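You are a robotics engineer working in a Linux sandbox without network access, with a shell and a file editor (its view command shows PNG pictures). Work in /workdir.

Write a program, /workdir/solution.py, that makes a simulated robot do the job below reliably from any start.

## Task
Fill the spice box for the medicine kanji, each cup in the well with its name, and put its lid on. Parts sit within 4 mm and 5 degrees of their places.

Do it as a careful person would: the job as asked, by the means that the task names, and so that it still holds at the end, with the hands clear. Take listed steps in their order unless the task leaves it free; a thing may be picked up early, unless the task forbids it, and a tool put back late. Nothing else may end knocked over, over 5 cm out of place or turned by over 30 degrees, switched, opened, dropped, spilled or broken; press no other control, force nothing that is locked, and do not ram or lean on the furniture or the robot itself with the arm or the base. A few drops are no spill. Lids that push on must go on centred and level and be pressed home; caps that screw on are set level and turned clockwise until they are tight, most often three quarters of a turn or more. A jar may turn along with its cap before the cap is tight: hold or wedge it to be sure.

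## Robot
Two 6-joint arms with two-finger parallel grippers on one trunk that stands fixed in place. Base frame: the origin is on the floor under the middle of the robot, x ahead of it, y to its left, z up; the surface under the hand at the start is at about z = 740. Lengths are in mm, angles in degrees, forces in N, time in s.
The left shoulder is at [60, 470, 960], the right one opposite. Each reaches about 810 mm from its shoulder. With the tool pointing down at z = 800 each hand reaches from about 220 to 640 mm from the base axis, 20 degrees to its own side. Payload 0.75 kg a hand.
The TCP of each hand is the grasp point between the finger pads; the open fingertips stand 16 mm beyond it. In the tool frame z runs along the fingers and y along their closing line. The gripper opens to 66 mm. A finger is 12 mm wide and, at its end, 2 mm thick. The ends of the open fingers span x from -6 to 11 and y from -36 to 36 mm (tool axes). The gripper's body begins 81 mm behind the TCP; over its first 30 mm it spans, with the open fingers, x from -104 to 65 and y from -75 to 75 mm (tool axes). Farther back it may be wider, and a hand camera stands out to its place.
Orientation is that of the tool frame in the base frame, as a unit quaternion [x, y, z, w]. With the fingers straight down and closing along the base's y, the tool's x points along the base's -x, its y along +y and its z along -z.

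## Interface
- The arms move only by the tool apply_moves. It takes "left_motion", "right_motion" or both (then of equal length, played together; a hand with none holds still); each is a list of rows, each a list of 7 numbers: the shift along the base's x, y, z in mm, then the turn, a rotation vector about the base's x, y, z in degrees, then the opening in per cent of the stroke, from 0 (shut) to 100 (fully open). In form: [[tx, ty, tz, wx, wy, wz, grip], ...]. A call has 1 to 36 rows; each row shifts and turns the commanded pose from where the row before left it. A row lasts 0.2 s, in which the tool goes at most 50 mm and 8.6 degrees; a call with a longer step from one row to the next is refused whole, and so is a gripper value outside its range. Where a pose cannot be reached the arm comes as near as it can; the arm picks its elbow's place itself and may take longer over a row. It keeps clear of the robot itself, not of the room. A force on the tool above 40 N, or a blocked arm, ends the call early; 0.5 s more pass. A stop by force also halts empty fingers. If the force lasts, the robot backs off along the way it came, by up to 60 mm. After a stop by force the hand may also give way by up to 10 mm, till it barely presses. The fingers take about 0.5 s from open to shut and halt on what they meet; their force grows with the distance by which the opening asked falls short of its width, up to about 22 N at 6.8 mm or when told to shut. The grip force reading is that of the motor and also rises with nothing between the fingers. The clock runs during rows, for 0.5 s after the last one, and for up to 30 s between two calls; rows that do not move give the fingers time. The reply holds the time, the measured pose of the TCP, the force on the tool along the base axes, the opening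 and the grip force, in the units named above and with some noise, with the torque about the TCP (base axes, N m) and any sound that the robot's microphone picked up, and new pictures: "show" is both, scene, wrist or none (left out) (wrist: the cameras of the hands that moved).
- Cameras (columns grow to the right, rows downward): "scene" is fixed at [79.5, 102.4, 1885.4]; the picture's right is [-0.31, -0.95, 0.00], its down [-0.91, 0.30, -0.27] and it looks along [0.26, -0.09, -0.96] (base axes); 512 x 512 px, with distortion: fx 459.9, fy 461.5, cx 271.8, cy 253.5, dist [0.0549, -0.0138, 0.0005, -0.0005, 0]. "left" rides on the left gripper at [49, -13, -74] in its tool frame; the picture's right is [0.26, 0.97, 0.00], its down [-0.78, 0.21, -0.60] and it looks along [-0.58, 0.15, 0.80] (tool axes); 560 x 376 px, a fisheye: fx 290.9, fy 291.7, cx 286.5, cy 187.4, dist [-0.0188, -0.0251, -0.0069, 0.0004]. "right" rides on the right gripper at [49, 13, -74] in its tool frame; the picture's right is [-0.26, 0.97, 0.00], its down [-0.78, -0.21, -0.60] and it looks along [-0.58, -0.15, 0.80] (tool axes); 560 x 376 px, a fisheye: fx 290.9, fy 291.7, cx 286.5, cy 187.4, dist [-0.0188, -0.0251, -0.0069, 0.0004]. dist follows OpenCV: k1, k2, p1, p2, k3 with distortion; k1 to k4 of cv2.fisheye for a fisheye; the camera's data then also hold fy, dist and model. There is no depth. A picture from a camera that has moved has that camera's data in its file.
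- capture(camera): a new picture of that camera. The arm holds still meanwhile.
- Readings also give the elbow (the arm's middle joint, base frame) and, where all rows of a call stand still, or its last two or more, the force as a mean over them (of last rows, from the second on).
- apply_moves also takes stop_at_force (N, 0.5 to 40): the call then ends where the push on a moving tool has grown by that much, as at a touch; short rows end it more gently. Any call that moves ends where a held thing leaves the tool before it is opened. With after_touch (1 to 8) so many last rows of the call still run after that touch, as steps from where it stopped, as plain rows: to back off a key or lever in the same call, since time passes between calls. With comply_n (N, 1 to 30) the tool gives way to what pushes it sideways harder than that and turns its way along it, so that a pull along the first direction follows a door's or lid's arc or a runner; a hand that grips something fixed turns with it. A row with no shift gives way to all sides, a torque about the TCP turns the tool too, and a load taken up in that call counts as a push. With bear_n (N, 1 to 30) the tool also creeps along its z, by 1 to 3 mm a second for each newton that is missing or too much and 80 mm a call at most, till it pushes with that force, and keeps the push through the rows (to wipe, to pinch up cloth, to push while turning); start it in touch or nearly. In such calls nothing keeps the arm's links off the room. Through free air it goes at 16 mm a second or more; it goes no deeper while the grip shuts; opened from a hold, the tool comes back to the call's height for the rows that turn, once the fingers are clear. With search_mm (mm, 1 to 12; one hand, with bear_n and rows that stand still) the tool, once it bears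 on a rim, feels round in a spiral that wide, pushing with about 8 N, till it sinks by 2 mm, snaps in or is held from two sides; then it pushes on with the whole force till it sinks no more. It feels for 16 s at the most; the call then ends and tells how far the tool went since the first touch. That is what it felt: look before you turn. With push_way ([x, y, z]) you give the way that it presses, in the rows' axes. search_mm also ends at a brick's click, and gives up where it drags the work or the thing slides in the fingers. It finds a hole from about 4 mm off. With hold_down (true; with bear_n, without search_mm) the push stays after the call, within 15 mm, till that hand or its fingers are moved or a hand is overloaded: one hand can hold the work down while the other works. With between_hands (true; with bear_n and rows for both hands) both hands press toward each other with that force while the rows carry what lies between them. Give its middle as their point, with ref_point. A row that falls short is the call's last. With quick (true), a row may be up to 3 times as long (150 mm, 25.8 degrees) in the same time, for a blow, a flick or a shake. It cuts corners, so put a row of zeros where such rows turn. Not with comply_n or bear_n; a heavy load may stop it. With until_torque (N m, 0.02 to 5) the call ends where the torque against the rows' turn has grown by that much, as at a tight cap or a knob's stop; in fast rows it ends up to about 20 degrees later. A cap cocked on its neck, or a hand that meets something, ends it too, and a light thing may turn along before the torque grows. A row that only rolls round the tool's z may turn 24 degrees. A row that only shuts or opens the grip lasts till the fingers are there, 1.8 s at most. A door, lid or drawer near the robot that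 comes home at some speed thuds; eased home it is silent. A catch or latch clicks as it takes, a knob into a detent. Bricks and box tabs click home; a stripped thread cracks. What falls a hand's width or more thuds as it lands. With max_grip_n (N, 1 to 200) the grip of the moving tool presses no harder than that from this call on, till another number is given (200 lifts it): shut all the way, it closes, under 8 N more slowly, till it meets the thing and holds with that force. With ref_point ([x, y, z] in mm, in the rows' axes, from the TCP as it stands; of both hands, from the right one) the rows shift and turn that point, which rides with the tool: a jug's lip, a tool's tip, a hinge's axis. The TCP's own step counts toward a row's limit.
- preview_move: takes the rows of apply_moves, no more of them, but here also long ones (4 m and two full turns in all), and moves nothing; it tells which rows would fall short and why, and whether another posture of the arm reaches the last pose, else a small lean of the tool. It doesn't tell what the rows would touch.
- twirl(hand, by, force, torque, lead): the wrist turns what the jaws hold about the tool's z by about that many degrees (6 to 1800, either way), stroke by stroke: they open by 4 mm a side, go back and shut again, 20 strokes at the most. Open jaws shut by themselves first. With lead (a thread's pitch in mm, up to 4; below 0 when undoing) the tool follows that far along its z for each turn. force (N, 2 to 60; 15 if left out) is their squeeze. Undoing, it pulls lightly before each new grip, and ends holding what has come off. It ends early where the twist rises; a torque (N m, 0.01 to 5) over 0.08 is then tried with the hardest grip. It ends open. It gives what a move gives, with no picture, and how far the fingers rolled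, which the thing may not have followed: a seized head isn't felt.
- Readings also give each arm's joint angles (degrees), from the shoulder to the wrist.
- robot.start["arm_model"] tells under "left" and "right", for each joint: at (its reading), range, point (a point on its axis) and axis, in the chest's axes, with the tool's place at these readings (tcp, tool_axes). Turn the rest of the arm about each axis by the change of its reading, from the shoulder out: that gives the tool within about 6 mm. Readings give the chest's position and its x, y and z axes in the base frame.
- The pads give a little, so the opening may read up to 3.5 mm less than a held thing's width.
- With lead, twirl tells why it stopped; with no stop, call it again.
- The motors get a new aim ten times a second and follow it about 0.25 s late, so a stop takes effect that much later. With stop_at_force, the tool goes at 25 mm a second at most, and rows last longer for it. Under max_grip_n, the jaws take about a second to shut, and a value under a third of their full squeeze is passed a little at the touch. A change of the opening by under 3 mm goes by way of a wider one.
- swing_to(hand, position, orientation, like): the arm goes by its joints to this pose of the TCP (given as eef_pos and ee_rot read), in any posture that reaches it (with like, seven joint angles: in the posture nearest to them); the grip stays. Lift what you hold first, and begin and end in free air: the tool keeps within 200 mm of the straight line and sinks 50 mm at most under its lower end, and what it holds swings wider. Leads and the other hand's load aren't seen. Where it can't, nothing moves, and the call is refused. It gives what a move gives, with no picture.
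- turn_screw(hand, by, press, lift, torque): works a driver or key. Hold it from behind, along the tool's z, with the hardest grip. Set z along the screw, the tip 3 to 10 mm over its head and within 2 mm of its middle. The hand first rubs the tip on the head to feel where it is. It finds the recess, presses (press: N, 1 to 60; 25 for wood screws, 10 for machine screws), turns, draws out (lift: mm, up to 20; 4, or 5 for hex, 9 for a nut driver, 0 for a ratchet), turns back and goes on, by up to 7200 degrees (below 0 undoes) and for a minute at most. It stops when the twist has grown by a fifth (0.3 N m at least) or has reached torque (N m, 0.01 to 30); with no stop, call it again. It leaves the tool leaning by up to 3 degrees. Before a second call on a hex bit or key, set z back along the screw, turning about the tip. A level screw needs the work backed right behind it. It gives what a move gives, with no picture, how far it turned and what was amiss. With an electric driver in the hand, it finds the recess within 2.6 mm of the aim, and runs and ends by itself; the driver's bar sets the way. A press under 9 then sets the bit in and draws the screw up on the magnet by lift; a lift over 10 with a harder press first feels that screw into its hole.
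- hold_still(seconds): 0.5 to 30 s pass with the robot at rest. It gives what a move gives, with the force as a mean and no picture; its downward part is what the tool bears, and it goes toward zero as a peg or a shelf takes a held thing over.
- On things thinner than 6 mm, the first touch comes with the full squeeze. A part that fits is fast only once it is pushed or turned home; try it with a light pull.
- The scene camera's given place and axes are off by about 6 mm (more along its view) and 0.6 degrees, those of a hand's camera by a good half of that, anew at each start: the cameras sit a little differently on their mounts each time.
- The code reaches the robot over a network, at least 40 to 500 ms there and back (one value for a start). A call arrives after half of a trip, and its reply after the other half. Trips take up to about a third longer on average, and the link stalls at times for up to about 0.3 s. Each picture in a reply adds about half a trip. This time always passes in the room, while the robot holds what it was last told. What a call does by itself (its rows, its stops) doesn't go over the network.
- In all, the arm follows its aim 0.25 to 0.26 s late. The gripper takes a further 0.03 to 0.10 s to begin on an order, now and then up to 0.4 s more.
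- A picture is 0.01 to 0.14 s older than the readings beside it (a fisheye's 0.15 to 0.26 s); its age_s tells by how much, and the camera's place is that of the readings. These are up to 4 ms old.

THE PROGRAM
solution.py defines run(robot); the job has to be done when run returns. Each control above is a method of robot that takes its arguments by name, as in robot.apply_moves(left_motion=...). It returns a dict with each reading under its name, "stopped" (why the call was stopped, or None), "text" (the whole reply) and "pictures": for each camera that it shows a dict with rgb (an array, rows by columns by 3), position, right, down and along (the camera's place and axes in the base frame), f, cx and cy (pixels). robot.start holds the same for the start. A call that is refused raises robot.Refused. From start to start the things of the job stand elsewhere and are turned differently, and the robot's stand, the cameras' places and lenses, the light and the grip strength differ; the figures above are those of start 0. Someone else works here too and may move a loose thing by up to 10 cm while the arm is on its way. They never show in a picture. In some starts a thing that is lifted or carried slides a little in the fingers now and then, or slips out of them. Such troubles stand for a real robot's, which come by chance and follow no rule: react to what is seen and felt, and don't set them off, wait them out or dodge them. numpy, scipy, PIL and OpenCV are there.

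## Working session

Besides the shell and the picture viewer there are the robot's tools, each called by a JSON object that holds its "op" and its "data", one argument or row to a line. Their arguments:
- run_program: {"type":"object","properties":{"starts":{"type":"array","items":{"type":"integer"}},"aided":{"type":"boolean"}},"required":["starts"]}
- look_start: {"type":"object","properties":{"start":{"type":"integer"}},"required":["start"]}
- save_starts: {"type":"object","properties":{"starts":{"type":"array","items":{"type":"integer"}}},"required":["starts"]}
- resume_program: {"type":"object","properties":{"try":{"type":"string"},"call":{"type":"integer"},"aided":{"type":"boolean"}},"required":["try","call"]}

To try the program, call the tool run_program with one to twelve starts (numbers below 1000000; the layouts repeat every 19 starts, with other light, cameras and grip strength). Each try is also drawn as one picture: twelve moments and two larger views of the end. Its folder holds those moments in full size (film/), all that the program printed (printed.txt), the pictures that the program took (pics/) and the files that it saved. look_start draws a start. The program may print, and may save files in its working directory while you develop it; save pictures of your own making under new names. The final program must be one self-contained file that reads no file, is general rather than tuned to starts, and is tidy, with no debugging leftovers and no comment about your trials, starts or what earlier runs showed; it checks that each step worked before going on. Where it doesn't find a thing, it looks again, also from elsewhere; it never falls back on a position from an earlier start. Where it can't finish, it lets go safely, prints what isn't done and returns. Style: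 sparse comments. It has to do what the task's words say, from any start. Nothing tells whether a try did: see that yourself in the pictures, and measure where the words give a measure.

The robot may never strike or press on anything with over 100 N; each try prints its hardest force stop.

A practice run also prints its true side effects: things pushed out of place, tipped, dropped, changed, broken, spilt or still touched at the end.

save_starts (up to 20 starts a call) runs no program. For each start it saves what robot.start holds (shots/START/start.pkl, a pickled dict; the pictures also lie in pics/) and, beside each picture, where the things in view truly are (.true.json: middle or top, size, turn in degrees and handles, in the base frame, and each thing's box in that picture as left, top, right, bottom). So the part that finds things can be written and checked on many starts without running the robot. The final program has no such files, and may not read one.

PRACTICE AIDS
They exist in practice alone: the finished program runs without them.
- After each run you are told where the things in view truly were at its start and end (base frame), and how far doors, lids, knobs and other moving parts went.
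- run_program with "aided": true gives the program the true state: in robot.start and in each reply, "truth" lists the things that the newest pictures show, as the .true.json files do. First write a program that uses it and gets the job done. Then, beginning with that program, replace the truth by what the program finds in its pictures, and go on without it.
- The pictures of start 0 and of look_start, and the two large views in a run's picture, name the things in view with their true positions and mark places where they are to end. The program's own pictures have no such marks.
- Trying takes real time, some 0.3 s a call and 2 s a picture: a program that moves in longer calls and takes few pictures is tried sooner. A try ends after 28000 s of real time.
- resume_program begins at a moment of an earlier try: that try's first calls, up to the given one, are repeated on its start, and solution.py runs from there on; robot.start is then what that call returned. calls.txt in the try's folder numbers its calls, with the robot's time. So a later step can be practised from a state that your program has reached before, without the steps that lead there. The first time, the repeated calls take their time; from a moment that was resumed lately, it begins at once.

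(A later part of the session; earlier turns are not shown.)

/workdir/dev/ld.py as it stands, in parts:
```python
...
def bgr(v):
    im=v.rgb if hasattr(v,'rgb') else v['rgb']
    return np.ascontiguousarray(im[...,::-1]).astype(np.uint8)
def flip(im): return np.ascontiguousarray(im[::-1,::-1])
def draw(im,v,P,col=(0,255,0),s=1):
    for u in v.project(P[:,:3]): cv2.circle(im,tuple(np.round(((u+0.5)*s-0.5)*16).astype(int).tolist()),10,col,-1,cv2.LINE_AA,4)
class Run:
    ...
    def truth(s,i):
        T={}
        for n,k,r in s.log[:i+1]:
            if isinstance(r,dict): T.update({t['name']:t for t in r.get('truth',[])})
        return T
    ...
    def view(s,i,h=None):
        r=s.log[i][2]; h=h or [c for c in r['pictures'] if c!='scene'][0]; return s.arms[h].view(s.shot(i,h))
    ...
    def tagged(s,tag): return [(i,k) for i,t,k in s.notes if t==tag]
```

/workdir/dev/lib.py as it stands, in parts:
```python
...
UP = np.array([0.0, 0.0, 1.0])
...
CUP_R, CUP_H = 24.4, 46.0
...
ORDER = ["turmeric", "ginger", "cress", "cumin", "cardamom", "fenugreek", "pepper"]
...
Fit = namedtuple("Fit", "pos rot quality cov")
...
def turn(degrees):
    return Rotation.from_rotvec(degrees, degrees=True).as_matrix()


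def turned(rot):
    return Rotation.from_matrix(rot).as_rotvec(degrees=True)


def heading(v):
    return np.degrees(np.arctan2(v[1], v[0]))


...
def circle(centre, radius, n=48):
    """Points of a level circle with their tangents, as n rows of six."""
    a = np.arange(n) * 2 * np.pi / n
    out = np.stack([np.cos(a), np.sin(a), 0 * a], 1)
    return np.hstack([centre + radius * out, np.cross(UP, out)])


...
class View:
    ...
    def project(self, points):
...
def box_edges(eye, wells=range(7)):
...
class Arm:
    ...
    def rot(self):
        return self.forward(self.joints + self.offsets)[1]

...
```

```bash
cd /workdir; for s in 1 5 8 10; do echo == $s; grep -v '^cal [lr]' runs/009_start$s/out.txt | cut -c1-220 | head -70; done
```

```text
== 1
cal [-0.   0.4 -0.6  4.6 -0.7 -0.5] 2.471591882025368 [ 1.3 -1.6  4.7]
cal [ 0.   0.4 -0.1 -1.7 -3.   1.5] 2.032419745383815 [-2.1 -0.5  3.4]
box [428.1 -83.8 780. ] 19.160201630812402 [-2.4 -0.4] [ 15.9 -21.5 -25.3 -27.3 -27.5 -25.2]
turmeric
cups {'turmeric': ([408.0, 116.0], 0.86), 'ginger': ([324.0, 115.0], 0.69), 'cress': ([494.0, 202.0], 0.9), 'cumin': ([377.0, 292.0], 0.84), 'cardamom': ([632.0, 338.0], 0.83), 'fenugreek': ([590.0, 222.0], 0.55), 'peppe
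  plan left 24
  cup q 0.91 [ 0.3 -0.8  0.2] 788.2 [-0.2  0.   0. ] (np.float64(0.3), np.float64(0.3))
  cup q 0.94 [ 0.2  0.2 -0.4] 787.8 [-0.2  0.1  0. ] (np.float64(0.8), np.float64(0.8))
  grasp [-1.8  1.8 -2.3]
  width 47.9 [-1.4  0.5 -1.8]
  held q 0.97 [-2.9  0.3 -0.4] [-0.7  0.3 -1.3] [-0.5 -0.   0.2] 47.9
  box q 0.80 [-0.2  0.5 -0.4] [-0.   0.1  0.5] [0.2 0.5 0.5 0.2 0.3 0.2]
  held q 0.90 [-3.   0.3 -0.1] [-0.1 -0.   0.2] [-0.1 -0.2  0. ] 47.9
  entry [-0.8  1.  -0.9] [-0.  -0.2 -0. ]
  depth 10 [-0.3 -0.4  6.9] [-0.6, 2.2, 0.0]
  depth 30.0 [0.2 0.4 2.6] [-1.5, 4.4, 2.9]
  seated q 0.92 [ 0.6 -0.7 18.3] [0.  0.1 0. ]
  box q 0.76 [0.5 0.1 1. ] [-0.   0.3  0.4] [0.2 0.2 0.3 0.2 0.2 0.1]
ginger
  plan right 18
  cup q 0.85 [ 0.8  1.4 -2.3] 785.7 [-0.6 -0.1  0. ] (np.float64(1.3), np.float64(1.3))
  cup q 0.92 [ 0.   0.1 -0.1] 785.6 [-0.4  0.  -0. ] (np.float64(0.6), np.float64(0.6))
  grasp [ 0.6 -0.4 -0.6]
  width 48.1 [ 0.4 -0.9 -1.2]
the right arm was stopped
ginger
cups {'ginger': ([347.0, 87.0], 0.64), 'cress': ([493.0, 201.0], 0.9), 'cumin': ([377.0, 292.0], 0.79), 'cardamom': ([633.0, 338.0], 0.86), 'fenugreek': ([588.0, 222.0], 0.56), 'pepper': ([511.0, 383.0], 0.82), 'chilli':
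  plan right 15
  cup q 0.27 [-16.8 -24.4  -1.1] 786.9 [-0.  0.  0.] (np.float64(40.0), np.float64(3.2))
the ginger cup is not where it was
ginger
cups {'ginger': ([347.0, 87.0], 0.65), 'cress': ([494.0, 200.0], 0.9), 'cumin': ([377.0, 291.0], 0.79), 'cardamom': ([633.0, 338.0], 0.86), 'fenugreek': ([590.0, 221.0], 0.52), 'pepper': ([511.0, 383.0], 0.83), 'chilli':
  plan right 15
  cup q 0.45 [-4.1 -9.5  3.8] 791.8 [ 0.3  0.1 -0. ] (np.float64(0.7), np.float64(0.7))
the ginger cup is not where it was
ginger
cups {'ginger': ([347.0, 87.0], 0.64), 'cress': ([494.0, 201.0], 0.9), 'cumin': ([377.0, 291.0], 0.81), 'cardamom': ([633.0, 338.0], 0.86), 'fenugreek': ([590.0, 221.0], 0.56), 'pepper': ([511.0, 383.0], 0.82), 'chilli':
  plan right 15
  cup q 0.67 [-1.6 -3.7  1.9] 789.9 [ 0.1  0.1 -0. ] (np.float64(0.7), np.float64(0.7))
  cup q 0.55 [ 0.1  2.  -1.5] 788.5 [ 0.1  0.  -0. ] (np.float64(1.6), np.float64(1.6))
  grasp [0.6 2.7 6.2]
the hand did not get round the ginger cup
ginger
  plan right 12
  cup q 0.63 [-2.1 -2.2  0.6] 789.1 [ 0.1  0.1 -0. ] (np.float64(0.2), np.float64(0.2))
  cup q 0.59 [ 3.5  5.2 -0.3] 788.8 [-0.1 -0.2 -0. ] (np.float64(0.5), np.float64(0.5))
  grasp [2.3 1.  5.2]
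the hand did not get round the ginger cup
Traceback (most recent call last):
  File "solution.py", line 839, in run
    try: _run(_REC)
         ~~~~^^^^^^
  File "solution.py", line 817, in run
    job.fill(index)
    ~~~~~~~~^^^^^^^
  File "solution.py", line 809, in fill
    raise Trouble(f"the {name} cup is not in its well")
<run_path>.Trouble: the ginger cup is not in its well
== 5
cal [-0.   0.2 -0.2 -1.1  0.1 -1.9] 2.670802334964488 [-3.  -0.6  3.6]
cal [-0.  -0.1  0.   1.7 -0.1 -1.5] 2.0707852848093293 [ 3.  -0.2 -0.7]
box [471.2 -38.7 780. ] 28.04478804361787 [-0.   0.7] [ 21.2 -28.5 -30.3 -28.4 -28.7 -30.1]
turmeric
cups {'turmeric': ([433.0, 152.0], 0.92), 'ginger': ([446.0, 309.0], 0.73), 'cress': ([665.0, 481.0], 0.63), 'cumin': ([359.0, 327.0], 0.82), 'cardamom': ([528.0, 308.0], 0.88), 'fenugreek': ([642.0, 305.0], 0.74), 'pepp
  plan left 21
  cup q 0.91 [0.6 0.1 0.7] 788.7 [-0.1  0.3  0. ] (np.float64(2.9), np.float64(2.9))
  cup q 0.85 [-0.2  0.8  0.3] 789.0 [ 0.1  0.1 -0. ] (np.float64(1.6), np.float64(1.6))
  grasp [-0.6  0.6  0.4]
  width 48.0 [-1.2  0.1 -0.2]
  held q 0.99 [-1.2  0.4  1.4] [ 0.   0.4 -0.8] [-0.5  0.1  0.2] 48.0
  box q 0.75 [-0.1  0.4  0.1] [-0.1 -0.1  0. ] [0.2 0.4 0.5 0.2 0.3 0.2]
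  held q 0.96 [-1.1  0.2  1.8] [ 0.1 -0.2  0.5] [-0.2 -0.2  0.1] 48.0
  entry [-0.3  0.  -1.4] [ 0.   0.2 -0.1]
  depth 10 [-0.1  0.8  2.3] [4.7, -4.6, 0.1]
  depth 30.0 [-0.6 -0.5  3.8] [-2.0, 3.7, 0.3]
  seated q 0.97 [-1.2 -0.5 18. ] [ 0.  -0.2  0. ]
  box q 0.79 [0.1 0.3 0.7] [0.1 0.1 0.3] [0.2 0.2 0.3 0.2 0.2 0.1]
ginger
  plan left 27
  cup q 0.86 [-0.1  1.   1.3] 789.3 [0.4 0.2 0. ] (np.float64(0.7), np.float64(0.7))
  cup q 0.78 [0.3 0.4 0.3] 789.6 [0.3 0.1 0. ] (np.float64(0.7), np.float64(0.7))
  grasp [-0.2 -0.2 -0.6]
  width 47.6 [-0.1 -0.6 -0.7]
  held q 0.96 [-0.4 -0.1  0.7] [ 0.4 -0.1 -0.8] [-0.4  0.1  0.2] 47.6
  box q 0.88 [-0.2 -0.4 -1.7] [-0.4 -0.1 -0.1] [0.5 0.6 0.8 0.3 0.4 0.4]
  held q 0.90 [-0.2 -0.1  0.9] [0.2 0.  0.2] [-0.9  0.3  0.4] 47.6
  entry [ 0.8 -0.4 -1. ] [ 0.  -0.  -0.3]
  depth 10 [0.5 0.3 4.3] [3.4, -2.5, 1.2]
  depth 30.0 [-0.2 -0.5  3.5] [-9.1, 12.0, 5.7]
  seated q 0.94 [-1.2  0.4 20.6] [ 0.  -0.1  0. ]
  box q 0.73 [0.2 0.  1.2] [-0.2 -0.1 -0.1] [0.2 0.3 0.5 0.3 0.3 0.2]
cress
  relay [208. -60. 740.]
  plan left 12
  cup q 1.00 [ 1.1  1.6 -2.6] 785.4 [-0.1 -0.2  0. ] (np.float64(0.9), np.float64(0.9))
  cup q 0.98 [-1.1  0.1  0.1] 785.5 [-0.2  0.1 -0. ] (np.float64(6.5), np.float64(6.5))
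  grasp [-1.   0.2 -0.5]
  width 48.5 [-1.4 -0.4 -0.8]
  set down [11.8  3.3 38. ]
cress
  plan right 12
  cup q 0.28 [-15.7 -25.4   0.5] 786.5 [ 0.  -0.1  0. ] (np.float64(40.0), np.float64(4.9))
the cress cup is not where it was
cress
cups {'cumin': ([360.0, 327.0], 0.84), 'cardamom': ([528.0, 307.0], 0.89), 'fenugreek': ([641.0, 305.0], 0.77), 'pepper': ([382.0, 451.0], 0.79), 'chilli': ([439.0, 236.0], 0.96), 'mustard': ([354.0, 240.0], 0.71)}
Traceback (most recent call last):
  File "solution.py", line 839, in run
    try: _run(_REC)
         ~~~~^^^^^^
  File "solution.py", line 817, in run
    job.fill(index)
    ~~~~~~~~^^^^^^^
  File "solution.py", line 799, in fill
    plan = self.plan(name, self.well(index), self.arms)
  File "solution.py", line 691, in plan
    rots = [self.facing(arm, at_height(point, CUP_TOP), lean, others) for point in (self.cups[name], goal)]
                                                                                    ~~~~~~~~~^^^^^^
KeyError: 'cress'
== 8
cal [ 0.   0.3 -0.2 -1.4  0.8  0.9] 3.098324427704043 [-1.9 -2.7  0.4]
cal [-0.   0.4  0.4 -3.7  2.2  0.6] 1.9039642774194963 [-2.7 -0.8  2.6]
box [ 427.1 -172.   780. ] -147.67808047188117 [ 1.  -0.5] [ -7.3 -14.6 -16.4  20.9 -27.9  -9.4]
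turmeric
cups {'turmeric': ([392.0, 46.0], 0.83), 'ginger': ([293.0, 48.0], 0.69), 'cress': ([596.0, 157.0], 0.73), 'cumin': ([285.0, 215.0], 0.7), 'cardamom': ([357.0, 216.0], 0.74), 'fenugreek': ([480.0, 134.0], 0.87), 'pepper'
  plan right 12
  cup q 0.96 [-0.9  1.6 -2.1] 785.9 [-0.1 -0.1 -0. ] (np.float64(3.0), np.float64(3.0))
  cup q 0.96 [-0.3 -0.7  0.8] 786.7 [ 0.1  0.2 -0. ] (np.float64(4.3), np.float64(4.3))
  grasp [ 0.5 -0.2 -0.3]
  width 47.9 [ 0.6 -0.4 -0.1]
  held q 0.92 [ 1.3  0.1 -0.1] [ 0.3  0.1 -1.7] [ 0.3  0.7 -0.1] 47.9
  box q 0.82 [-0.2 -0.4  0.8] [-0.3 -0.1  0. ] [0.2 0.3 0.5 0.3 0.4 0.3]
  held q 0.88 [ 0.6 -0.3  0.5] [-0.7 -0.4  0.6] [ 0.3  0.1 -0.1] 47.9
  entry [-0.   0.   0.3] [ 0.2 -0.2 -0.2]
  depth 10 [0.2 0.2 0.4] [1.1, -0.3, 2.0]
  depth 30.0 [-0.4  0.9  0.3] [0.4, 0.1, 1.9]
  seated q 1.00 [-1.1  0.2 15.2] [-0.  0.  0.]
  box q 0.85 [-0.1 -0.2 -0.2] [-0.1  0.3 -0. ] [0.2 0.2 0.3 0.2 0.2 0.1]
ginger
  plan right 12
  cup q 0.83 [-2.4 -1.2 -2. ] 786.0 [-0.3 -0.  -0. ] (np.float64(0.6), np.float64(0.6))
  cup q 0.89 [-0.2 -0.2  1.3] 787.3 [-0.2 -0.1 -0. ] (np.float64(1.2), np.float64(1.2))
  grasp [ 0.4 -1.   0.1]
  width 48.0 [ 0.2 -1.2 -0.4]
  held q 0.96 [-0.  -0.2  0.8] [ 0.1 -0.2 -0.6] [-0.  -0.2  0. ] 48.0
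  box q 0.88 [ 0.1  0.9 -0.6] [-0.  -0.1 -0. ] [0.3 0.6 0.8 0.4 0.3 0.2]
  held q 0.85 [0.9 0.  3.2] [0.9 0.3 2.4] [ 0.2  0.4 -0. ] 48.0
  entry [ 0.5  1.  -1. ] [ 0.1  0.1 -0. ]
  depth 10 [-1.2  0.4  0.2] [0.3, -0.1, 1.7]
  depth 30.0 [0.4 0.2 1.8] [-1.0, 0.6, 6.7]
  seated q 0.92 [ 0.7  0.  18. ] [ 0.1 -0.3 -0. ]
  box q 0.83 [ 0.4 -0.9  0.2] [0.1 0.1 0. ] [0.5 0.3 0.6 0.2 0.3 0.2]
cress
  relay [208.  -3. 740.]
  plan left 12
  cup q 0.14 [-11.7   8.    0.3] 788.3 [0. 0. 0.] (np.float64(40.0), np.float64(3.7))
the cress cup is not where it was
cress
cups {'cress': ([579.0, 221.0], 0.66), 'cumin': ([285.0, 214.0], 0.71), 'cardamom': ([356.0, 216.0], 0.75), 'fenugreek': ([480.0, 134.0], 0.88), 'pepper': ([411.0, 301.0], 0.76), 'chilli': ([391.0, 132.0], 0.94), 'mustar
  relay [208.  -3. 740.]
  plan left 12
  cup q 0.99 [ 6.1 -2.7 -6. ] 782.0 [-0.1  0.2  0. ] (np.float64(1.7), np.float64(1.7))
  cup q 0.96 [-1.3  0.7 -1.7] 780.4 [-0.1  0.3  0. ] (np.float64(5.5), np.float64(5.5))
  grasp [-0.2 -0.8 -0.9]
  width 47.6 [-0.4 -0.8 -1.2]
  set down [ 5.3  1.  30.9]
cress
  plan right 12
  cup q 0.97 [16.6  5.3 -3.5] 782.5 [-0.2 -0.  -0. ] (np.float64(0.5), np.float64(0.5))
  cup q 0.94 [-0.7 -0.4  0.3] 782.8 [-0.3 -0.2 -0. ] (np.float64(0.1), np.float64(0.1))
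  grasp [ 4.1 -0.1 16. ]
the hand did not get round the cress cup
cress
  plan right 12
  cup q 0.97 [ 0.4  0.5 -0.5] 782.4 [-0.2 -0.1 -0. ] (np.float64(0.2), np.float64(0.2))
  cup q 0.96 [-0.3 -0.5 -0.1] 782.2 [-0.3 -0.2 -0. ] (np.float64(0.5), np.float64(0.5))
  grasp [ 3.1 -0.2 16.7]
the hand did not get round the cress cup
cress
  plan right 12
  cup q 0.99 [ 0.2  0.4 -0. ] 782.2 [-0.2 -0.1 -0. ] (np.float64(0.3), np.float64(0.3))
  cup q 0.94 [-0.2 -0.5  0.7] 782.9 [-0.2 -0.2  0. ] (np.float64(0.1), np.float64(0.1))
  grasp [ 2.8  1.4 18. ]
the hand did not get round the cress cup
Traceback (most recent call last):
  File "solution.py", line 839, in run
    try: _run(_REC)
         ~~~~^^^^^^
  File "solution.py", line 817, in run
    job.fill(index)
== 10
cal [ 0.   0.5 -0.6 -1.7  1.4 -4.2] 2.5909192818890365 [ 3.9 -1.5 -4.2]
cal [-0.   0.  -0.   0.9  0.2  0.9] 2.1545301312479217 [ 1.3 -5.1  0.8]
box [478.2 -61.5 780. ] 12.254779123446436 [0.3 0.4] [ 16.1 -20.  -27.7 -24.2 -33.6 -31.4]
turmeric
cups {'turmeric': ([636.0, 252.0], 0.68), 'ginger': ([400.0, 320.0], 0.73), 'cress': ([500.0, 323.0], 0.88), 'cumin': ([624.0, 337.0], 0.61), 'cardamom': ([465.0, 491.0], 0.85), 'fenugreek': ([480.0, 154.0], 0.88), 'pepp
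  plan left 27
  cup q 0.98 [ 1.6  0.9 -3.3] 784.7 [-0.1 -0.5 -0. ] (np.float64(1.6), np.float64(1.6))
  cup q 0.98 [-1.2  0.5  0.6] 785.3 [-0.2 -0.3  0. ] (np.float64(8.8), np.float64(8.8))
  grasp [-1.4 -0.3 -0.3]
  width 47.5 [-1.6  0.  -0.8]
  held q 0.88 [-2.7 -0.1  1.6] [-0.1 -0.1 -0.7] [-0.1  0.1  0.1] 47.5
  box q 0.77 [-0.8 -0.2 -0.7] [-0.  -0.1  0. ] [0.2 0.5 0.5 0.2 0.2 0.2]
  held q 0.87 [-2.8  0.   1.7] [-0.1  0.1  0.1] [-0.2 -0.2  0.1] 47.5
  entry [-1.  -0.9 -0.3] [ 0.1 -0.1  0.4]
  depth 10 [ 1.8 -2.4 10. ] [1.4, -2.7, 4.7]
  depth 30.0 [ 7.1 -1.9 29.5] [-8.7, 10.1, 17.9]
  seated q 0.42 [ 1.1  6.7 20. ] [-0.1 -0.   0. ]
  box q 0.77 [1.3 0.5 1.2] [-0.1  0.3 -0.2] [0.2 0.2 0.4 0.2 0.2 0.1]
ginger
  relay [208.   0. 740.]
  plan left 12
  cup q 0.90 [0.1 0.3 0.7] 788.7 [ 0.1  0.3 -0. ] (np.float64(0.4), np.float64(0.4))
  cup q 0.83 [-0.5  0.6  1. ] 789.7 [ 0.   0.1 -0. ] (np.float64(2.4), np.float64(2.4))
  grasp [ 1.  -1.1  0.7]
  width 48.5 [ 1.  -1.2  0.5]
  set down [ 6.3  2.7 41.4]
ginger
  plan right 18
  cup q 0.25 [-7.  -6.  -2.5] 783.5 [ 0.  0. -0.] (np.float64(40.0), np.float64(40.0))
the ginger cup is not where it was
ginger
cups {'ginger': ([732.0, 176.0], 0.37), 'cress': ([500.0, 323.0], 0.88), 'cumin': ([625.0, 337.0], 0.61), 'cardamom': ([465.0, 491.0], 0.89), 'fenugreek': ([480.0, 154.0], 0.88), 'pepper': ([316.0, 462.0], 0.87), 'chilli
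  relay [208.   3. 740.]
Traceback (most recent call last):
  File "solution.py", line 839, in run
    try: _run(_REC)
         ~~~~^^^^^^
  File "solution.py", line 817, in run
    job.fill(index)
    ~~~~~~~~^^^^^^^
  File "solution.py", line 805, in fill
    arm, start, end = self.plan(name, place, self.arms)
    ^^^^^^^^^^^^^^^
TypeError: cannot unpack non-iterable NoneType object
```

```bash
cd /workdir; cat > dev/u1.py <<'E'
from ld import *
for s in (1,5,8,10):
    R=Run(f'runs/009_start{s}')
    print('==',s)
    for i,(n,k,r) in enumerate(R.log):
        if i and (r['stopped'] or 'short' in r['text'] or 'sound' in r['text'].lower()):
            print(i,n,r['stopped'], r['text'][:500].replace('\n',' | '))
E
python3 dev/u1.py; sed -n 1,3p runs/009_start1/calls.txt | cut -c1-300
```

```text
== 1
43 apply_moves stopped in row 10 (right hand): the held thing left the tool; the commanded pose is now the measured one t: 112.3 | left_eef_pos: [306.6, 376.8, 1001.3] | left_ee_rot: [0.177, 0.984, -0.013, -0.012] | left_contact_force: [1.7, 0.1, 1.0] | left_torque: [-0.03, 0.09, -0.03] | left_width: 65.9 | left_finger_force: 0.0 | left_joint angles: [19.4, -16.1, 0.0, 118.4, 1.7, 78.8, -1.3] | left_elbow: [35.2, 477.6, 1268.7] | right_eef_pos: [432.3, -47.1, 869.6] | right_ee_rot: [-0.422, 0.894, 0.03, 0.15] | right_contact_force: [-6.4, -4.9, -0.2] | right_torque: [-0.08, -0.13, -0.07] | right_width: 0.0 | right_finger_force: 22.0 | right_j
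== 5
58 apply_moves None t: 140.1 | left_eef_pos: [217.4, -56.2, 824.9] | left_ee_rot: [0.599, 0.794, -0.052, 0.088] | left_contact_force: [1.1, -1.9, 1.8] | left_torque: [0.05, 0.03, 0.02] | left_width: 48.5 | left_finger_force: 28.7 | left_joint angles: [73.7, 40.1, 0.0, 75.7, -1.5, 52.6, 0.4] | left_elbow: [124.5, 240.7, 1150.3] | left hand out of reach, approached as far as the arm can: row 25 (row 25: the arm would meet the robot's body; short by 11.0 mm and 0.0 degrees) | right_eef_pos: [315.0, -375.6, 990.2] | right_ee_rot: [-0.161, 0
59 apply_moves None t: 141.0 | left_eef_pos: [217.4, -56.1, 824.6] | left_ee_rot: [0.599, 0.794, -0.053, 0.088] | left_contact_force: [-0.2, -1.6, 1.0] | left_torque: [0.09, 0.01, 0.02] | left_width: 48.5 | left_finger_force: 29.3 | left_joint angles: [73.7, 40.1, 0.0, 75.7, -1.5, 52.5, 0.4] | left_elbow: [124.5, 240.7, 1150.3] | left hand out of reach, approached as far as the arm can: row 1 (row 1: the arm would meet the robot's body; short by 11.0 mm and 0.0 degrees) | right_eef_pos: [315.0, -375.6, 990.2] | right_ee_rot: [-0.161, 0.
60 apply_moves None t: 142.2 | left_eef_pos: [217.4, -56.1, 823.9] | left_ee_rot: [0.599, 0.794, -0.052, 0.088] | left_contact_force: [0.2, -0.5, 0.4] | left_torque: [0.1, 0.03, 0.03] | left_width: 48.5 | left_finger_force: 28.7 | left_joint angles: [73.8, 40.2, 0.0, 75.8, -1.5, 52.5, 0.4] | left_elbow: [127.9, 237.6, 1153.5] | left hand out of reach, approached as far as the arm can: row 2 (row 2: the arm would meet the robot's body; short by 4.0 mm and 0.0 degrees) | right_eef_pos: [315.1, -375.6, 990.2] | right_ee_rot: [-0.161, 0.987
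== 8
66 apply_moves None t: 149.0 | left_eef_pos: [213.4, -14.7, 826.2] | left_ee_rot: [0.571, 0.81, -0.097, 0.088] | left_contact_force: [0.5, -1.4, 1.8] | left_torque: [0.06, 0.0, 0.03] | left_width: 47.6 | left_finger_force: 33.0 | left_joint angles: [71.2, 31.5, 0.0, 92.1, 4.6, 41.8, -2.2] | left_elbow: [127.7, 272.0, 1187.0] | left hand out of reach, approached as far as the arm can: row 17 (row 17: the arm would meet the robot's body; short by 4.0 mm and 0.0 degrees) | right_eef_pos: [321.0, -380.9, 983.7] | right_ee_rot: [-0.172, 0.98
67 apply_moves None t: 149.9 | left_eef_pos: [213.5, -14.5, 824.9] | left_ee_rot: [0.571, 0.811, -0.097, 0.087] | left_contact_force: [0.0, -0.2, 0.9] | left_torque: [0.04, 0.03, 0.03] | left_width: 47.6 | left_finger_force: 33.3 | left_joint angles: [71.2, 31.6, 0.0, 92.1, 4.6, 41.7, -2.2] | left_elbow: [127.5, 273.6, 1184.6] | left hand out of reach, approached as far as the arm can: row 1 (row 1: the arm would meet the robot's body; short by 8.0 mm and 0.0 degrees) | right_eef_pos: [321.0, -380.9, 983.7] | right_ee_rot: [-0.172, 0.98
68 apply_moves None t: 150.7 | left_eef_pos: [213.5, -14.4, 824.8] | left_ee_rot: [0.571, 0.811, -0.097, 0.087] | left_contact_force: [-0.6, 1.1, 1.3] | left_torque: [0.08, 0.02, 0.01] | left_width: 47.6 | left_finger_force: 33.0 | left_joint angles: [71.2, 31.6, 0.0, 92.1, 4.6, 41.7, -2.2] | left_elbow: [127.5, 273.6, 1184.6] | left hand out of reach, approached as far as the arm can: row 1 (row 1: the arm would meet the robot's body; short by 3.0 mm and 0.0 degrees) | right_eef_pos: [321.0, -380.9, 983.7] | right_ee_rot: [-0.172, 0.98
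75 apply_moves None t: 163.9 | left_eef_pos: [323.9, 360.7, 994.7] | left_ee_rot: [0.163, 0.985, -0.038, 0.032] | left_contact_force: [0.4, -1.0, -2.1] | left_torque: [-0.02, -0.02, 0.04] | left_width: 65.4 | left_finger_force: 0.1 | left_joint angles: [20.0, -15.2, 0.0, 119.0, 3.8, 71.8, 0.2] | left_elbow: [41.2, 477.6, 1265.2] | right_eef_pos: [239.8, 3.6, 803.2] | right_ee_rot: [-0.578, 0.808, 0.072, 0.087] | right_contact_force: [1.0, 1.1, 1.7] | right_torque: [-0.07, 0.03, 0.04] | right_width: 65.9 | right_finger_force: 0.1 | right_joint a
76 apply_moves None t: 164.8 | left_eef_pos: [324.0, 360.7, 994.9] | left_ee_rot: [0.163, 0.985, -0.038, 0.033] | left_contact_force: [-0.8, 0.1, -2.4] | left_torque: [-0.03, -0.03, 0.05] | left_width: 65.4 | left_finger_force: 0.1 | left_joint angles: [20.0, -15.2, 0.0, 119.0, 3.8, 71.8, 0.2] | left_elbow: [41.2, 477.6, 1265.2] | right_eef_pos: [239.6, 3.5, 803.0] | right_ee_rot: [-0.578, 0.808, 0.072, 0.087] | right_contact_force: [1.6, -0.7, 2.5] | right_torque: [-0.06, 0.02, 0.05] | right_width: 65.9 | right_finger_force: 0.0 | right_joint 
80 apply_moves None t: 170.8 | left_eef_pos: [324.7, 360.5, 996.0] | left_ee_rot: [0.163, 0.985, -0.038, 0.034] | left_contact_force: [0.1, 0.1, -1.4] | left_torque: [-0.03, -0.06, 0.03] | left_width: 65.4 | left_finger_force: 0.0 | left_joint angles: [20.0, -15.3, 0.0, 118.9, 3.8, 71.9, 0.2] | left_elbow: [41.2, 477.6, 1265.2] | right_eef_pos: [238.8, 3.3, 803.2] | right_ee_rot: [-0.563, 0.819, 0.071, 0.086] | right_contact_force: [-0.4, -1.4, 2.3] | right_torque: [-0.04, 0.02, -0.07] | right_width: 65.9 | right_finger_force: 0.0 | right_joint
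81 apply_moves None t: 171.7 | left_eef_pos: [324.8, 360.5, 996.1] | left_ee_rot: [0.163, 0.985, -0.038, 0.034] | left_contact_force: [0.2, -0.7, -2.3] | left_torque: [-0.03, -0.03, 0.01] | left_width: 65.4 | left_finger_force: 0.1 | left_joint angles: [20.0, -15.3, 0.0, 118.9, 3.8, 71.9, 0.2] | left_elbow: [41.2, 477.6, 1265.2] | right_eef_pos: [238.7, 3.3, 803.1] | right_ee_rot: [-0.563, 0.819, 0.071, 0.086] | right_contact_force: [-0.8, -0.6, 2.2] | right_torque: [-0.07, -0.02, -0.02] | right_width: 65.9 | right_finger_force: 0.1 | right_joi
85 apply_moves None t: 177.8 | left_eef_pos: [324.8, 360.4, 996.6] | left_ee_rot: [0.163, 0.985, -0.038, 0.035] | left_contact_force: [1.1, -0.4, -1.2] | left_torque: [-0.02, -0.03, 0.02] | left_width: 65.4 | left_finger_force: 0.1 | left_joint angles: [20.0, -15.3, 0.0, 118.8, 3.7, 71.9, 0.1] | left_elbow: [39.1, 476.2, 1265.9] | right_eef_pos: [238.5, 4.9, 805.3] | right_ee_rot: [-0.568, 0.815, 0.069, 0.087] | right_contact_force: [0.5, 0.1, 2.2] | right_torque: [-0.07, 0.03, 0.04] | right_width: 65.9 | right_finger_force: 0.1 | right_joint a
86 apply_moves None t: 178.7 | left_eef_pos: [324.8, 360.4, 996.7] | left_ee_rot: [0.163, 0.985, -0.038, 0.035] | left_contact_force: [0.5, -0.5, -1.4] | left_torque: [0.0, -0.01, 0.01] | left_width: 65.4 | left_finger_force: 0.0 | left_joint angles: [20.0, -15.3, 0.0, 118.8, 3.7, 71.9, 0.1] | left_elbow: [39.1, 476.2, 1265.9] | right_eef_pos: [238.4, 4.8, 805.1] | right_ee_rot: [-0.569, 0.815, 0.068, 0.086] | right_contact_force: [0.0, 1.2, 1.9] | right_torque: [-0.09, 0.04, 0.01] | right_width: 65.9 | right_finger_force: 0.0 | right_joint ang
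== 10
42 apply_moves None t: 97.4 | left_eef_pos: [213.9, -0.5, 830.3] | left_ee_rot: [0.599, 0.794, -0.055, 0.087] | left_contact_force: [0.7, -2.4, 2.3] | left_torque: [0.1, 0.02, 0.05] | left_width: 48.5 | left_finger_force: 33.5 | left_joint angles: [72.1, 30.3, 0.0, 92.7, -0.9, 45.4, -1.5] | left_elbow: [124.1, 275.6, 1188.8] | left hand out of reach, approached as far as the arm can: row 14 (row 14: the arm would meet the robot's body; short by 21.0 mm and 0.0 degrees) | right_eef_pos: [318.1, -375.9, 987.1] | right_ee_rot: [-0.134, 0.9
43 apply_moves None t: 98.2 | left_eef_pos: [213.8, -0.4, 830.1] | left_ee_rot: [0.599, 0.794, -0.055, 0.087] | left_contact_force: [0.3, -0.9, 1.2] | left_torque: [0.06, 0.01, 0.08] | left_width: 48.5 | left_finger_force: 32.3 | left_joint angles: [72.1, 30.3, 0.0, 92.7, -0.9, 45.3, -1.5] | left_elbow: [124.1, 275.6, 1188.8] | left hand out of reach, approached as far as the arm can: row 1 (row 1: the arm would meet the robot's body; short by 11.0 mm and 0.0 degrees) | right_eef_pos: [318.1, -375.9, 987.1] | right_ee_rot: [-0.134, 0.99
44 apply_moves None t: 98.9 | left_eef_pos: [213.8, -0.3, 829.9] | left_ee_rot: [0.599, 0.794, -0.054, 0.086] | left_contact_force: [-1.3, -1.5, 1.9] | left_torque: [0.05, 0.0, 0.05] | left_width: 48.5 | left_finger_force: 33.1 | left_joint angles: [72.1, 30.3, 0.0, 92.7, -0.9, 45.3, -1.5] | left_elbow: [124.1, 275.6, 1188.8] | left hand out of reach, approached as far as the arm can: row 1 (row 1: the arm would meet the robot's body; short by 4.0 mm and 0.0 degrees) | right_eef_pos: [318.1, -375.9, 987.2] | right_ee_rot: [-0.134, 0.991
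1 1.9 s apply_moves
2 4.7 s apply_moves
3 7.6 s apply_moves
```

View /workdir/runs/009_start1/film.png

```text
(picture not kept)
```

```bash
cd /workdir; cat > dev/u2.py <<'E'
from ld import *
import sys
R=Run('runs/009_start1')
i,k=R.tagged('hover')[0]
for t in R.log[i][2]['truth']: print(t)
for s in (1,5,8,10):
    R=Run(f'runs/009_start{s}')
    print('==',s)
    helds=dict(R.tagged('held'))
    for i,k in R.tagged('hover'):
        T=R.truth(i); name=ORDER[k['index']]
        cup=T[name+' cup']; box=T['spice box']
        f=Fit(*helds[i]['fit']); a=R.arms[k['arm']]; v=R.view(i,k['arm'])
        est=f.pos-23*UP-k['box']
        tru=np.array(cup['centre'])-np.array(box['centre'])-20*UP
        B=turn(UP*heading(a.rot[:,2]-a.rot[:,0]))
        print(name,k['arm'],'est',est,'true',tru,'err(fwd,left,up)',(est-tru)@B,'tilt fit',turned(f.rot)@B, 'yaw err',(heading(k['rot'][:,0])-box['yaw_deg']-120+180)%360-180 if 'yaw_deg' in box else '')
E
python3 dev/u2.py
```

```text
{'name': 'spice box', 'centre': [417.0, -83.0, 760.0], 'size': [216.0, 216.0, 40.0], 'yaw': -100.0, 'tilt': 0, 'foot_top_z': [740.0, 780.0]}
{'name': 'turmeric cup', 'centre': [420.0, -86.0, 828.0], 'size': [49.0, 49.0, 46.0], 'yaw': -84.0, 'tilt': 1, 'foot_top_z': [805.0, 852.0]}
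{'name': 'cumin cup', 'centre': [366.0, 290.0, 767.0], 'size': [49.0, 49.0, 46.0], 'yaw': 142.0, 'tilt': 0, 'foot_top_z': [744.0, 790.0]}
{'name': 'cress cup', 'centre': [482.0, 200.0, 767.0], 'size': [49.0, 49.0, 46.0], 'yaw': -79.0, 'tilt': 0, 'foot_top_z': [744.0, 790.0]}
{'name': 'ginger cup', 'centre': [312.0, 115.0, 767.0], 'size': [49.0, 49.0, 46.0], 'yaw': -86.0, 'tilt': 0, 'foot_top_z': [744.0, 790.0]}
{'name': 'pepper cup', 'centre': [501.0, 383.0, 763.0], 'size': [49.0, 49.0, 46.0], 'yaw': 121.0, 'tilt': 0, 'foot_top_z': [740.0, 786.0]}
{'name': 'fenugreek cup', 'centre': [581.0, 219.0, 763.0], 'size': [49.0, 49.0, 46.0], 'yaw': 172.0, 'tilt': 0, 'foot_top_z': [740.0, 786.0]}
{'name': 'spice box lid', 'centre': [386.0, -376.0, 775.0], 'size': [216.0, 216.0, 71.0], 'yaw': -141.0, 'tilt': 0, 'foot_top_z': [740.0, 811.0]}
{'name': 'leaflet', 'centre': [670.0, -98.0, 873.0], 'size': [420.0, 193.0, 265.0], 'yaw': -90.0, 'tilt': 0, 'foot_top_z': [740.0, 1005.0]}
{'name': 'chilli cup', 'centre': [397.0, 200.0, 767.0], 'size': [49.0, 49.0, 46.0], 'yaw': -100.0, 'tilt': 0, 'foot_top_z': [744.0, 790.0]}
{'name': 'cream tray', 'centre': [397.0, 200.0, 745.0], 'size': [270.0, 270.0, 11.0], 'yaw': -90.0, 'tilt': 0, 'foot_top_z': [740.0, 751.0]}
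{'name': 'mustard cup', 'centre': [312.0, 200.0, 767.0], 'size': [49.0, 49.0, 46.0], 'yaw': -93.0, 'tilt': 0, 'foot_top_z': [744.0, 790.0]}
{'name': 'paste cup', 'centre': [697.0, 215.0, 776.0], 'size': [56.0, 56.0, 72.0], 'yaw': -90.0, 'tilt': 0, 'foot_top_z': [740.0, 812.0]}
== 1
turmeric left est [ 4.04 -2.12 47.78] true [ 3. -3. 48.] err(fwd,left,up) [-0.15  1.35 -0.22] tilt fit [ 0.45 -0.15  9.41] yaw err 
== 5
turmeric left est [ 4.84 -2.51 54.99] true [ 4. -3. 56.] err(fwd,left,up) [ 0.15  0.96 -1.01] tilt fit [  0.2   -0.29 -10.52] yaw err 
ginger left est [67.08 36.25 58.49] true [67. 35. 58.] err(fwd,left,up) [-0.46  1.17  0.49] tilt fit [ 0.04 -0.44 37.74] yaw err 
== 8
turmeric right est [ 5.08 -3.2  51.46] true [ 5. -3. 54.] err(fwd,left,up) [-0.06 -0.21 -2.54] tilt fit [  0.42   0.09 -18.38] yaw err 
ginger right est [-51.64 -39.04  47.64] true [-52. -38.  49.] err(fwd,left,up) [-0.4  -1.02 -1.36] tilt fit [ -0.03   0.64 -25.47] yaw err 
== 10
turmeric left est [ 8.46  0.37 45.01] true [ 7.  0. 45.] err(fwd,left,up) [0.61 1.38 0.01] tilt fit [  0.15   0.2  -31.52] yaw err 
```

```bash
cd /workdir; cat > dev/u3.py <<'E'
from ld import *
ims=[]
for s,j in ((10,0),(1,0),(8,1)):
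    R=Run(f'runs/009_start{s}')
    helds=dict(R.tagged('held'))
    i,k=R.tagged('hover')[j]
    for ii in (i-1,i):
        v=R.view(ii,k['arm']); im=bgr(v); f=Fit(*helds[ii]['fit'])
        print(s,ii,[ (t['name'],t['tilt']) for t in R.log[ii][2]['truth'] if t['tilt']])
        im=cv2.resize(im,None,fx=1.5,fy=1.5,interpolation=cv2.INTER_CUBIC)
        draw(im,v,circle(f.pos,CUP_R,72),(0,255,0),1.5)
        P=box_edges((v.pos-k['box'])@k['rot'])[:,:3]@k['rot'].T+k['box']
        draw(im,v,P,(255,0,0),1.5)
        ims.append(flip(im))
cv2.imwrite('v/a.png',np.vstack([np.hstack(ims[i:i+2]) for i in (0,2,4)]))
E
python3 dev/u3.py
```

```text
10 26 [('turmeric cup', 1)]
10 27 []
1 26 [('turmeric cup', 1)]
1 27 [('turmeric cup', 1)]
8 43 [('ginger cup', 1)]
8 44 [('ginger cup', 1)]
```

View /workdir/v/a.png

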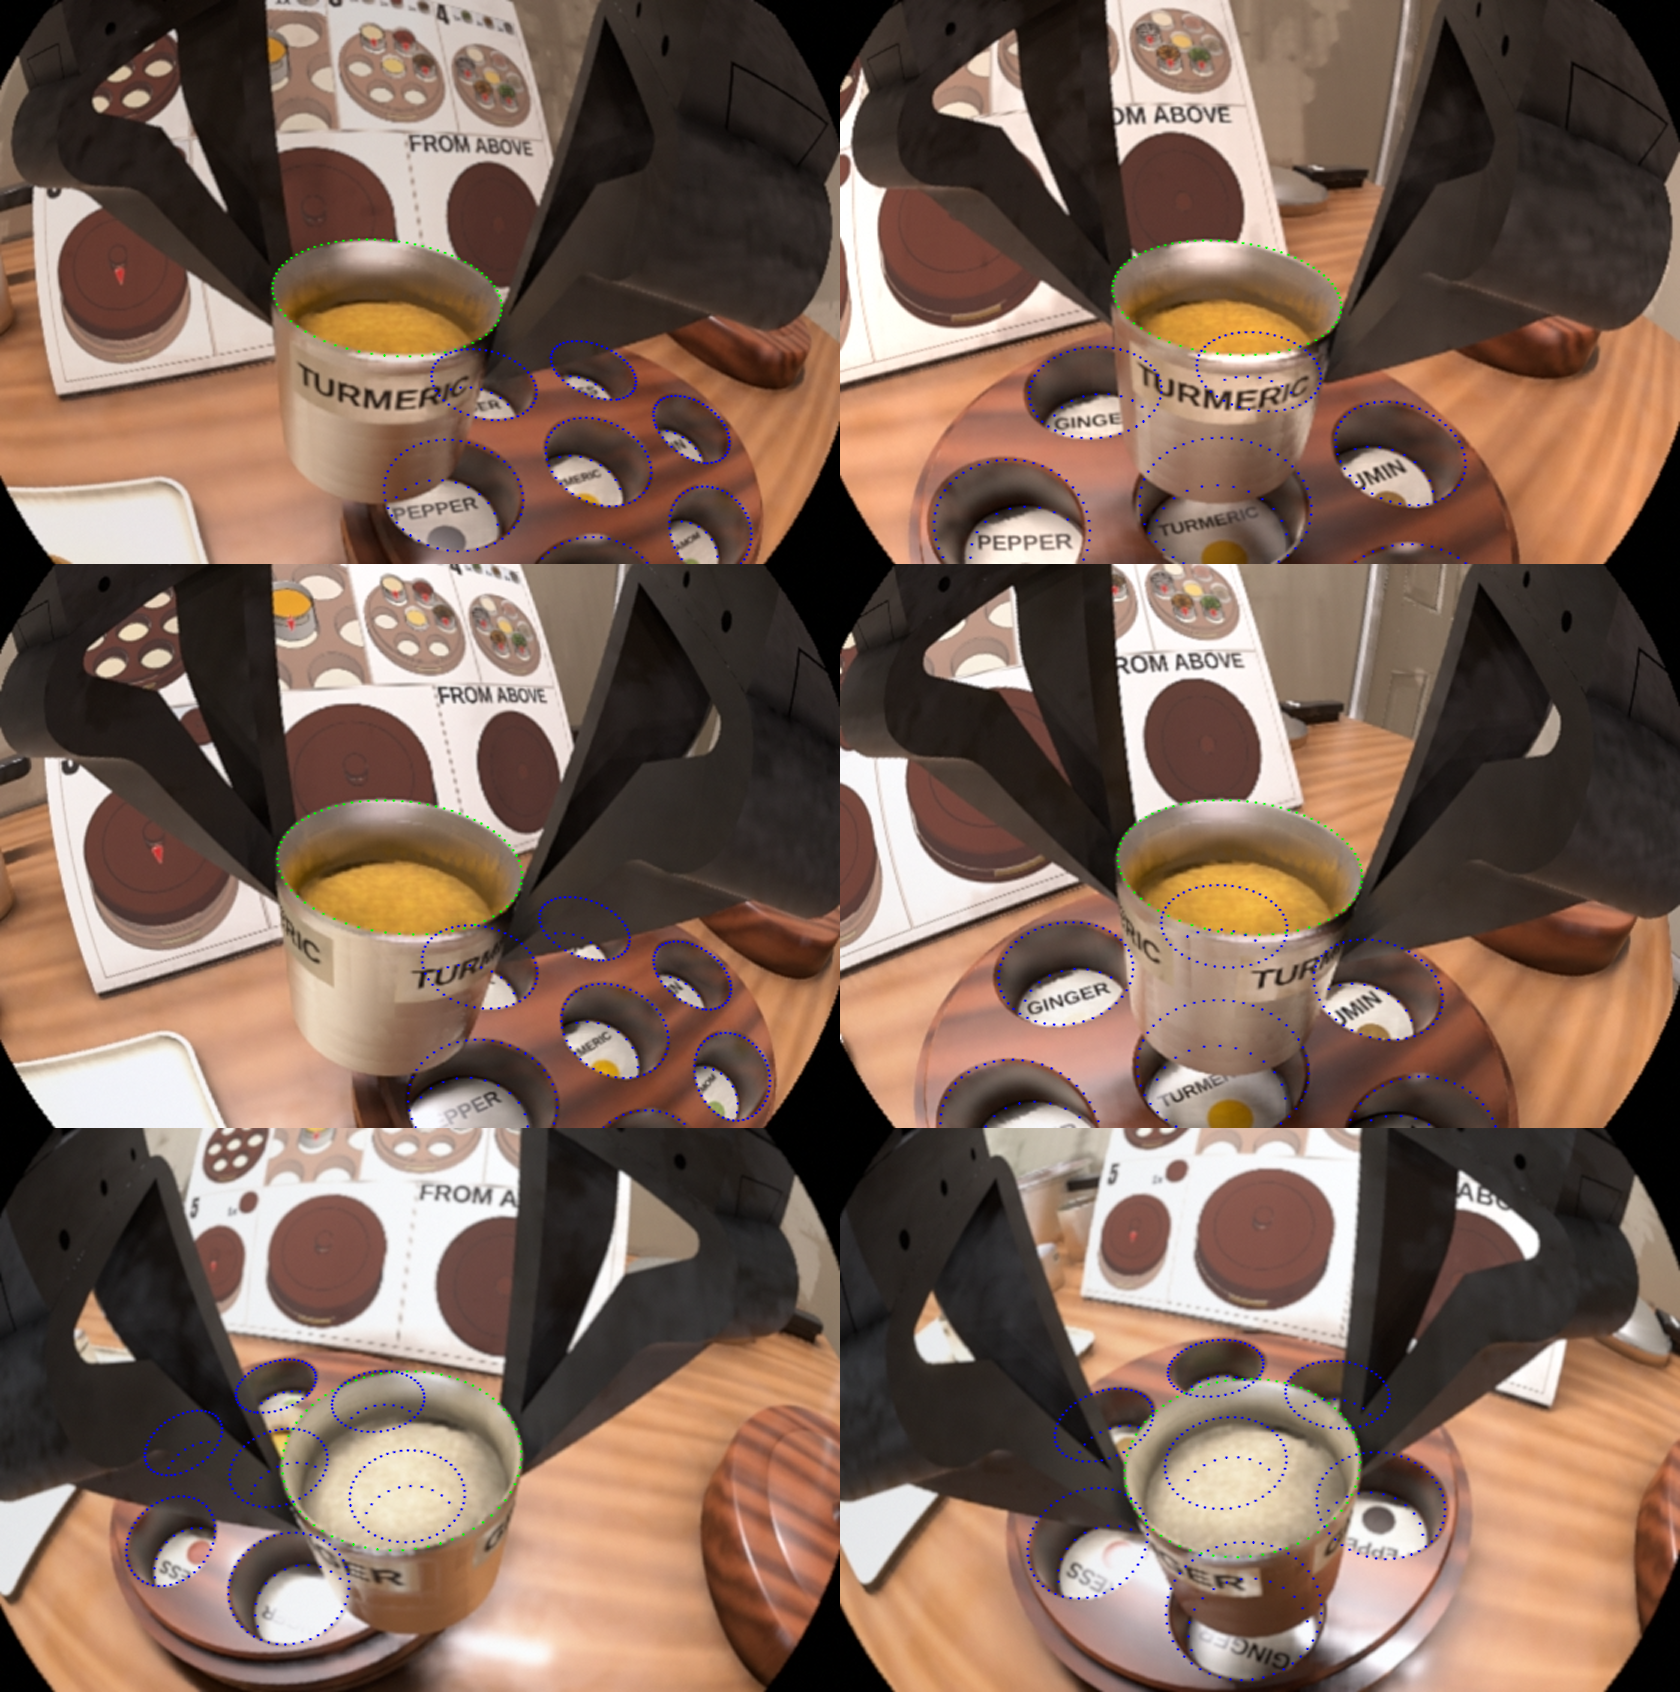

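```bash
cd /workdir; cat > dev/u4.py <<'E'
from ld import *
ims=[]
for s,j,d in ((10,0,1),(5,1,0),(8,0,1),(5,0,1)):
    R=Run(f'runs/009_start{s}')
    helds=dict(R.tagged('held'))
    i,k=R.tagged('hover')[j]; ii=i-d
    v=R.view(ii,k['arm']); im=bgr(v); f=Fit(*helds[ii]['fit'])
    S=4
    im=cv2.resize(im,None,fx=S,fy=S,interpolation=cv2.INTER_CUBIC)
    draw(im,v,circle(f.pos,CUP_R,72),(0,255,0),S)
    draw(im,v,circle(f.pos-46*UP,CUP_R,72),(255,0,0),S)
    draw(im,v,circle(f.pos-23*UP,CUP_R,72),(0,0,255),S)
    c=(v.project(f.pos-18*UP)*S).astype(int)
    ims.append(flip(im[max(c[1]-400,0):max(c[1]-400,0)+800,c[0]-380:c[0]+380]))
cv2.imwrite('v/a.png',np.vstack([np.hstack(ims[i:i+2]) for i in (0,2)]))
E
python3 dev/u4.py
```

```text
(no output)
```

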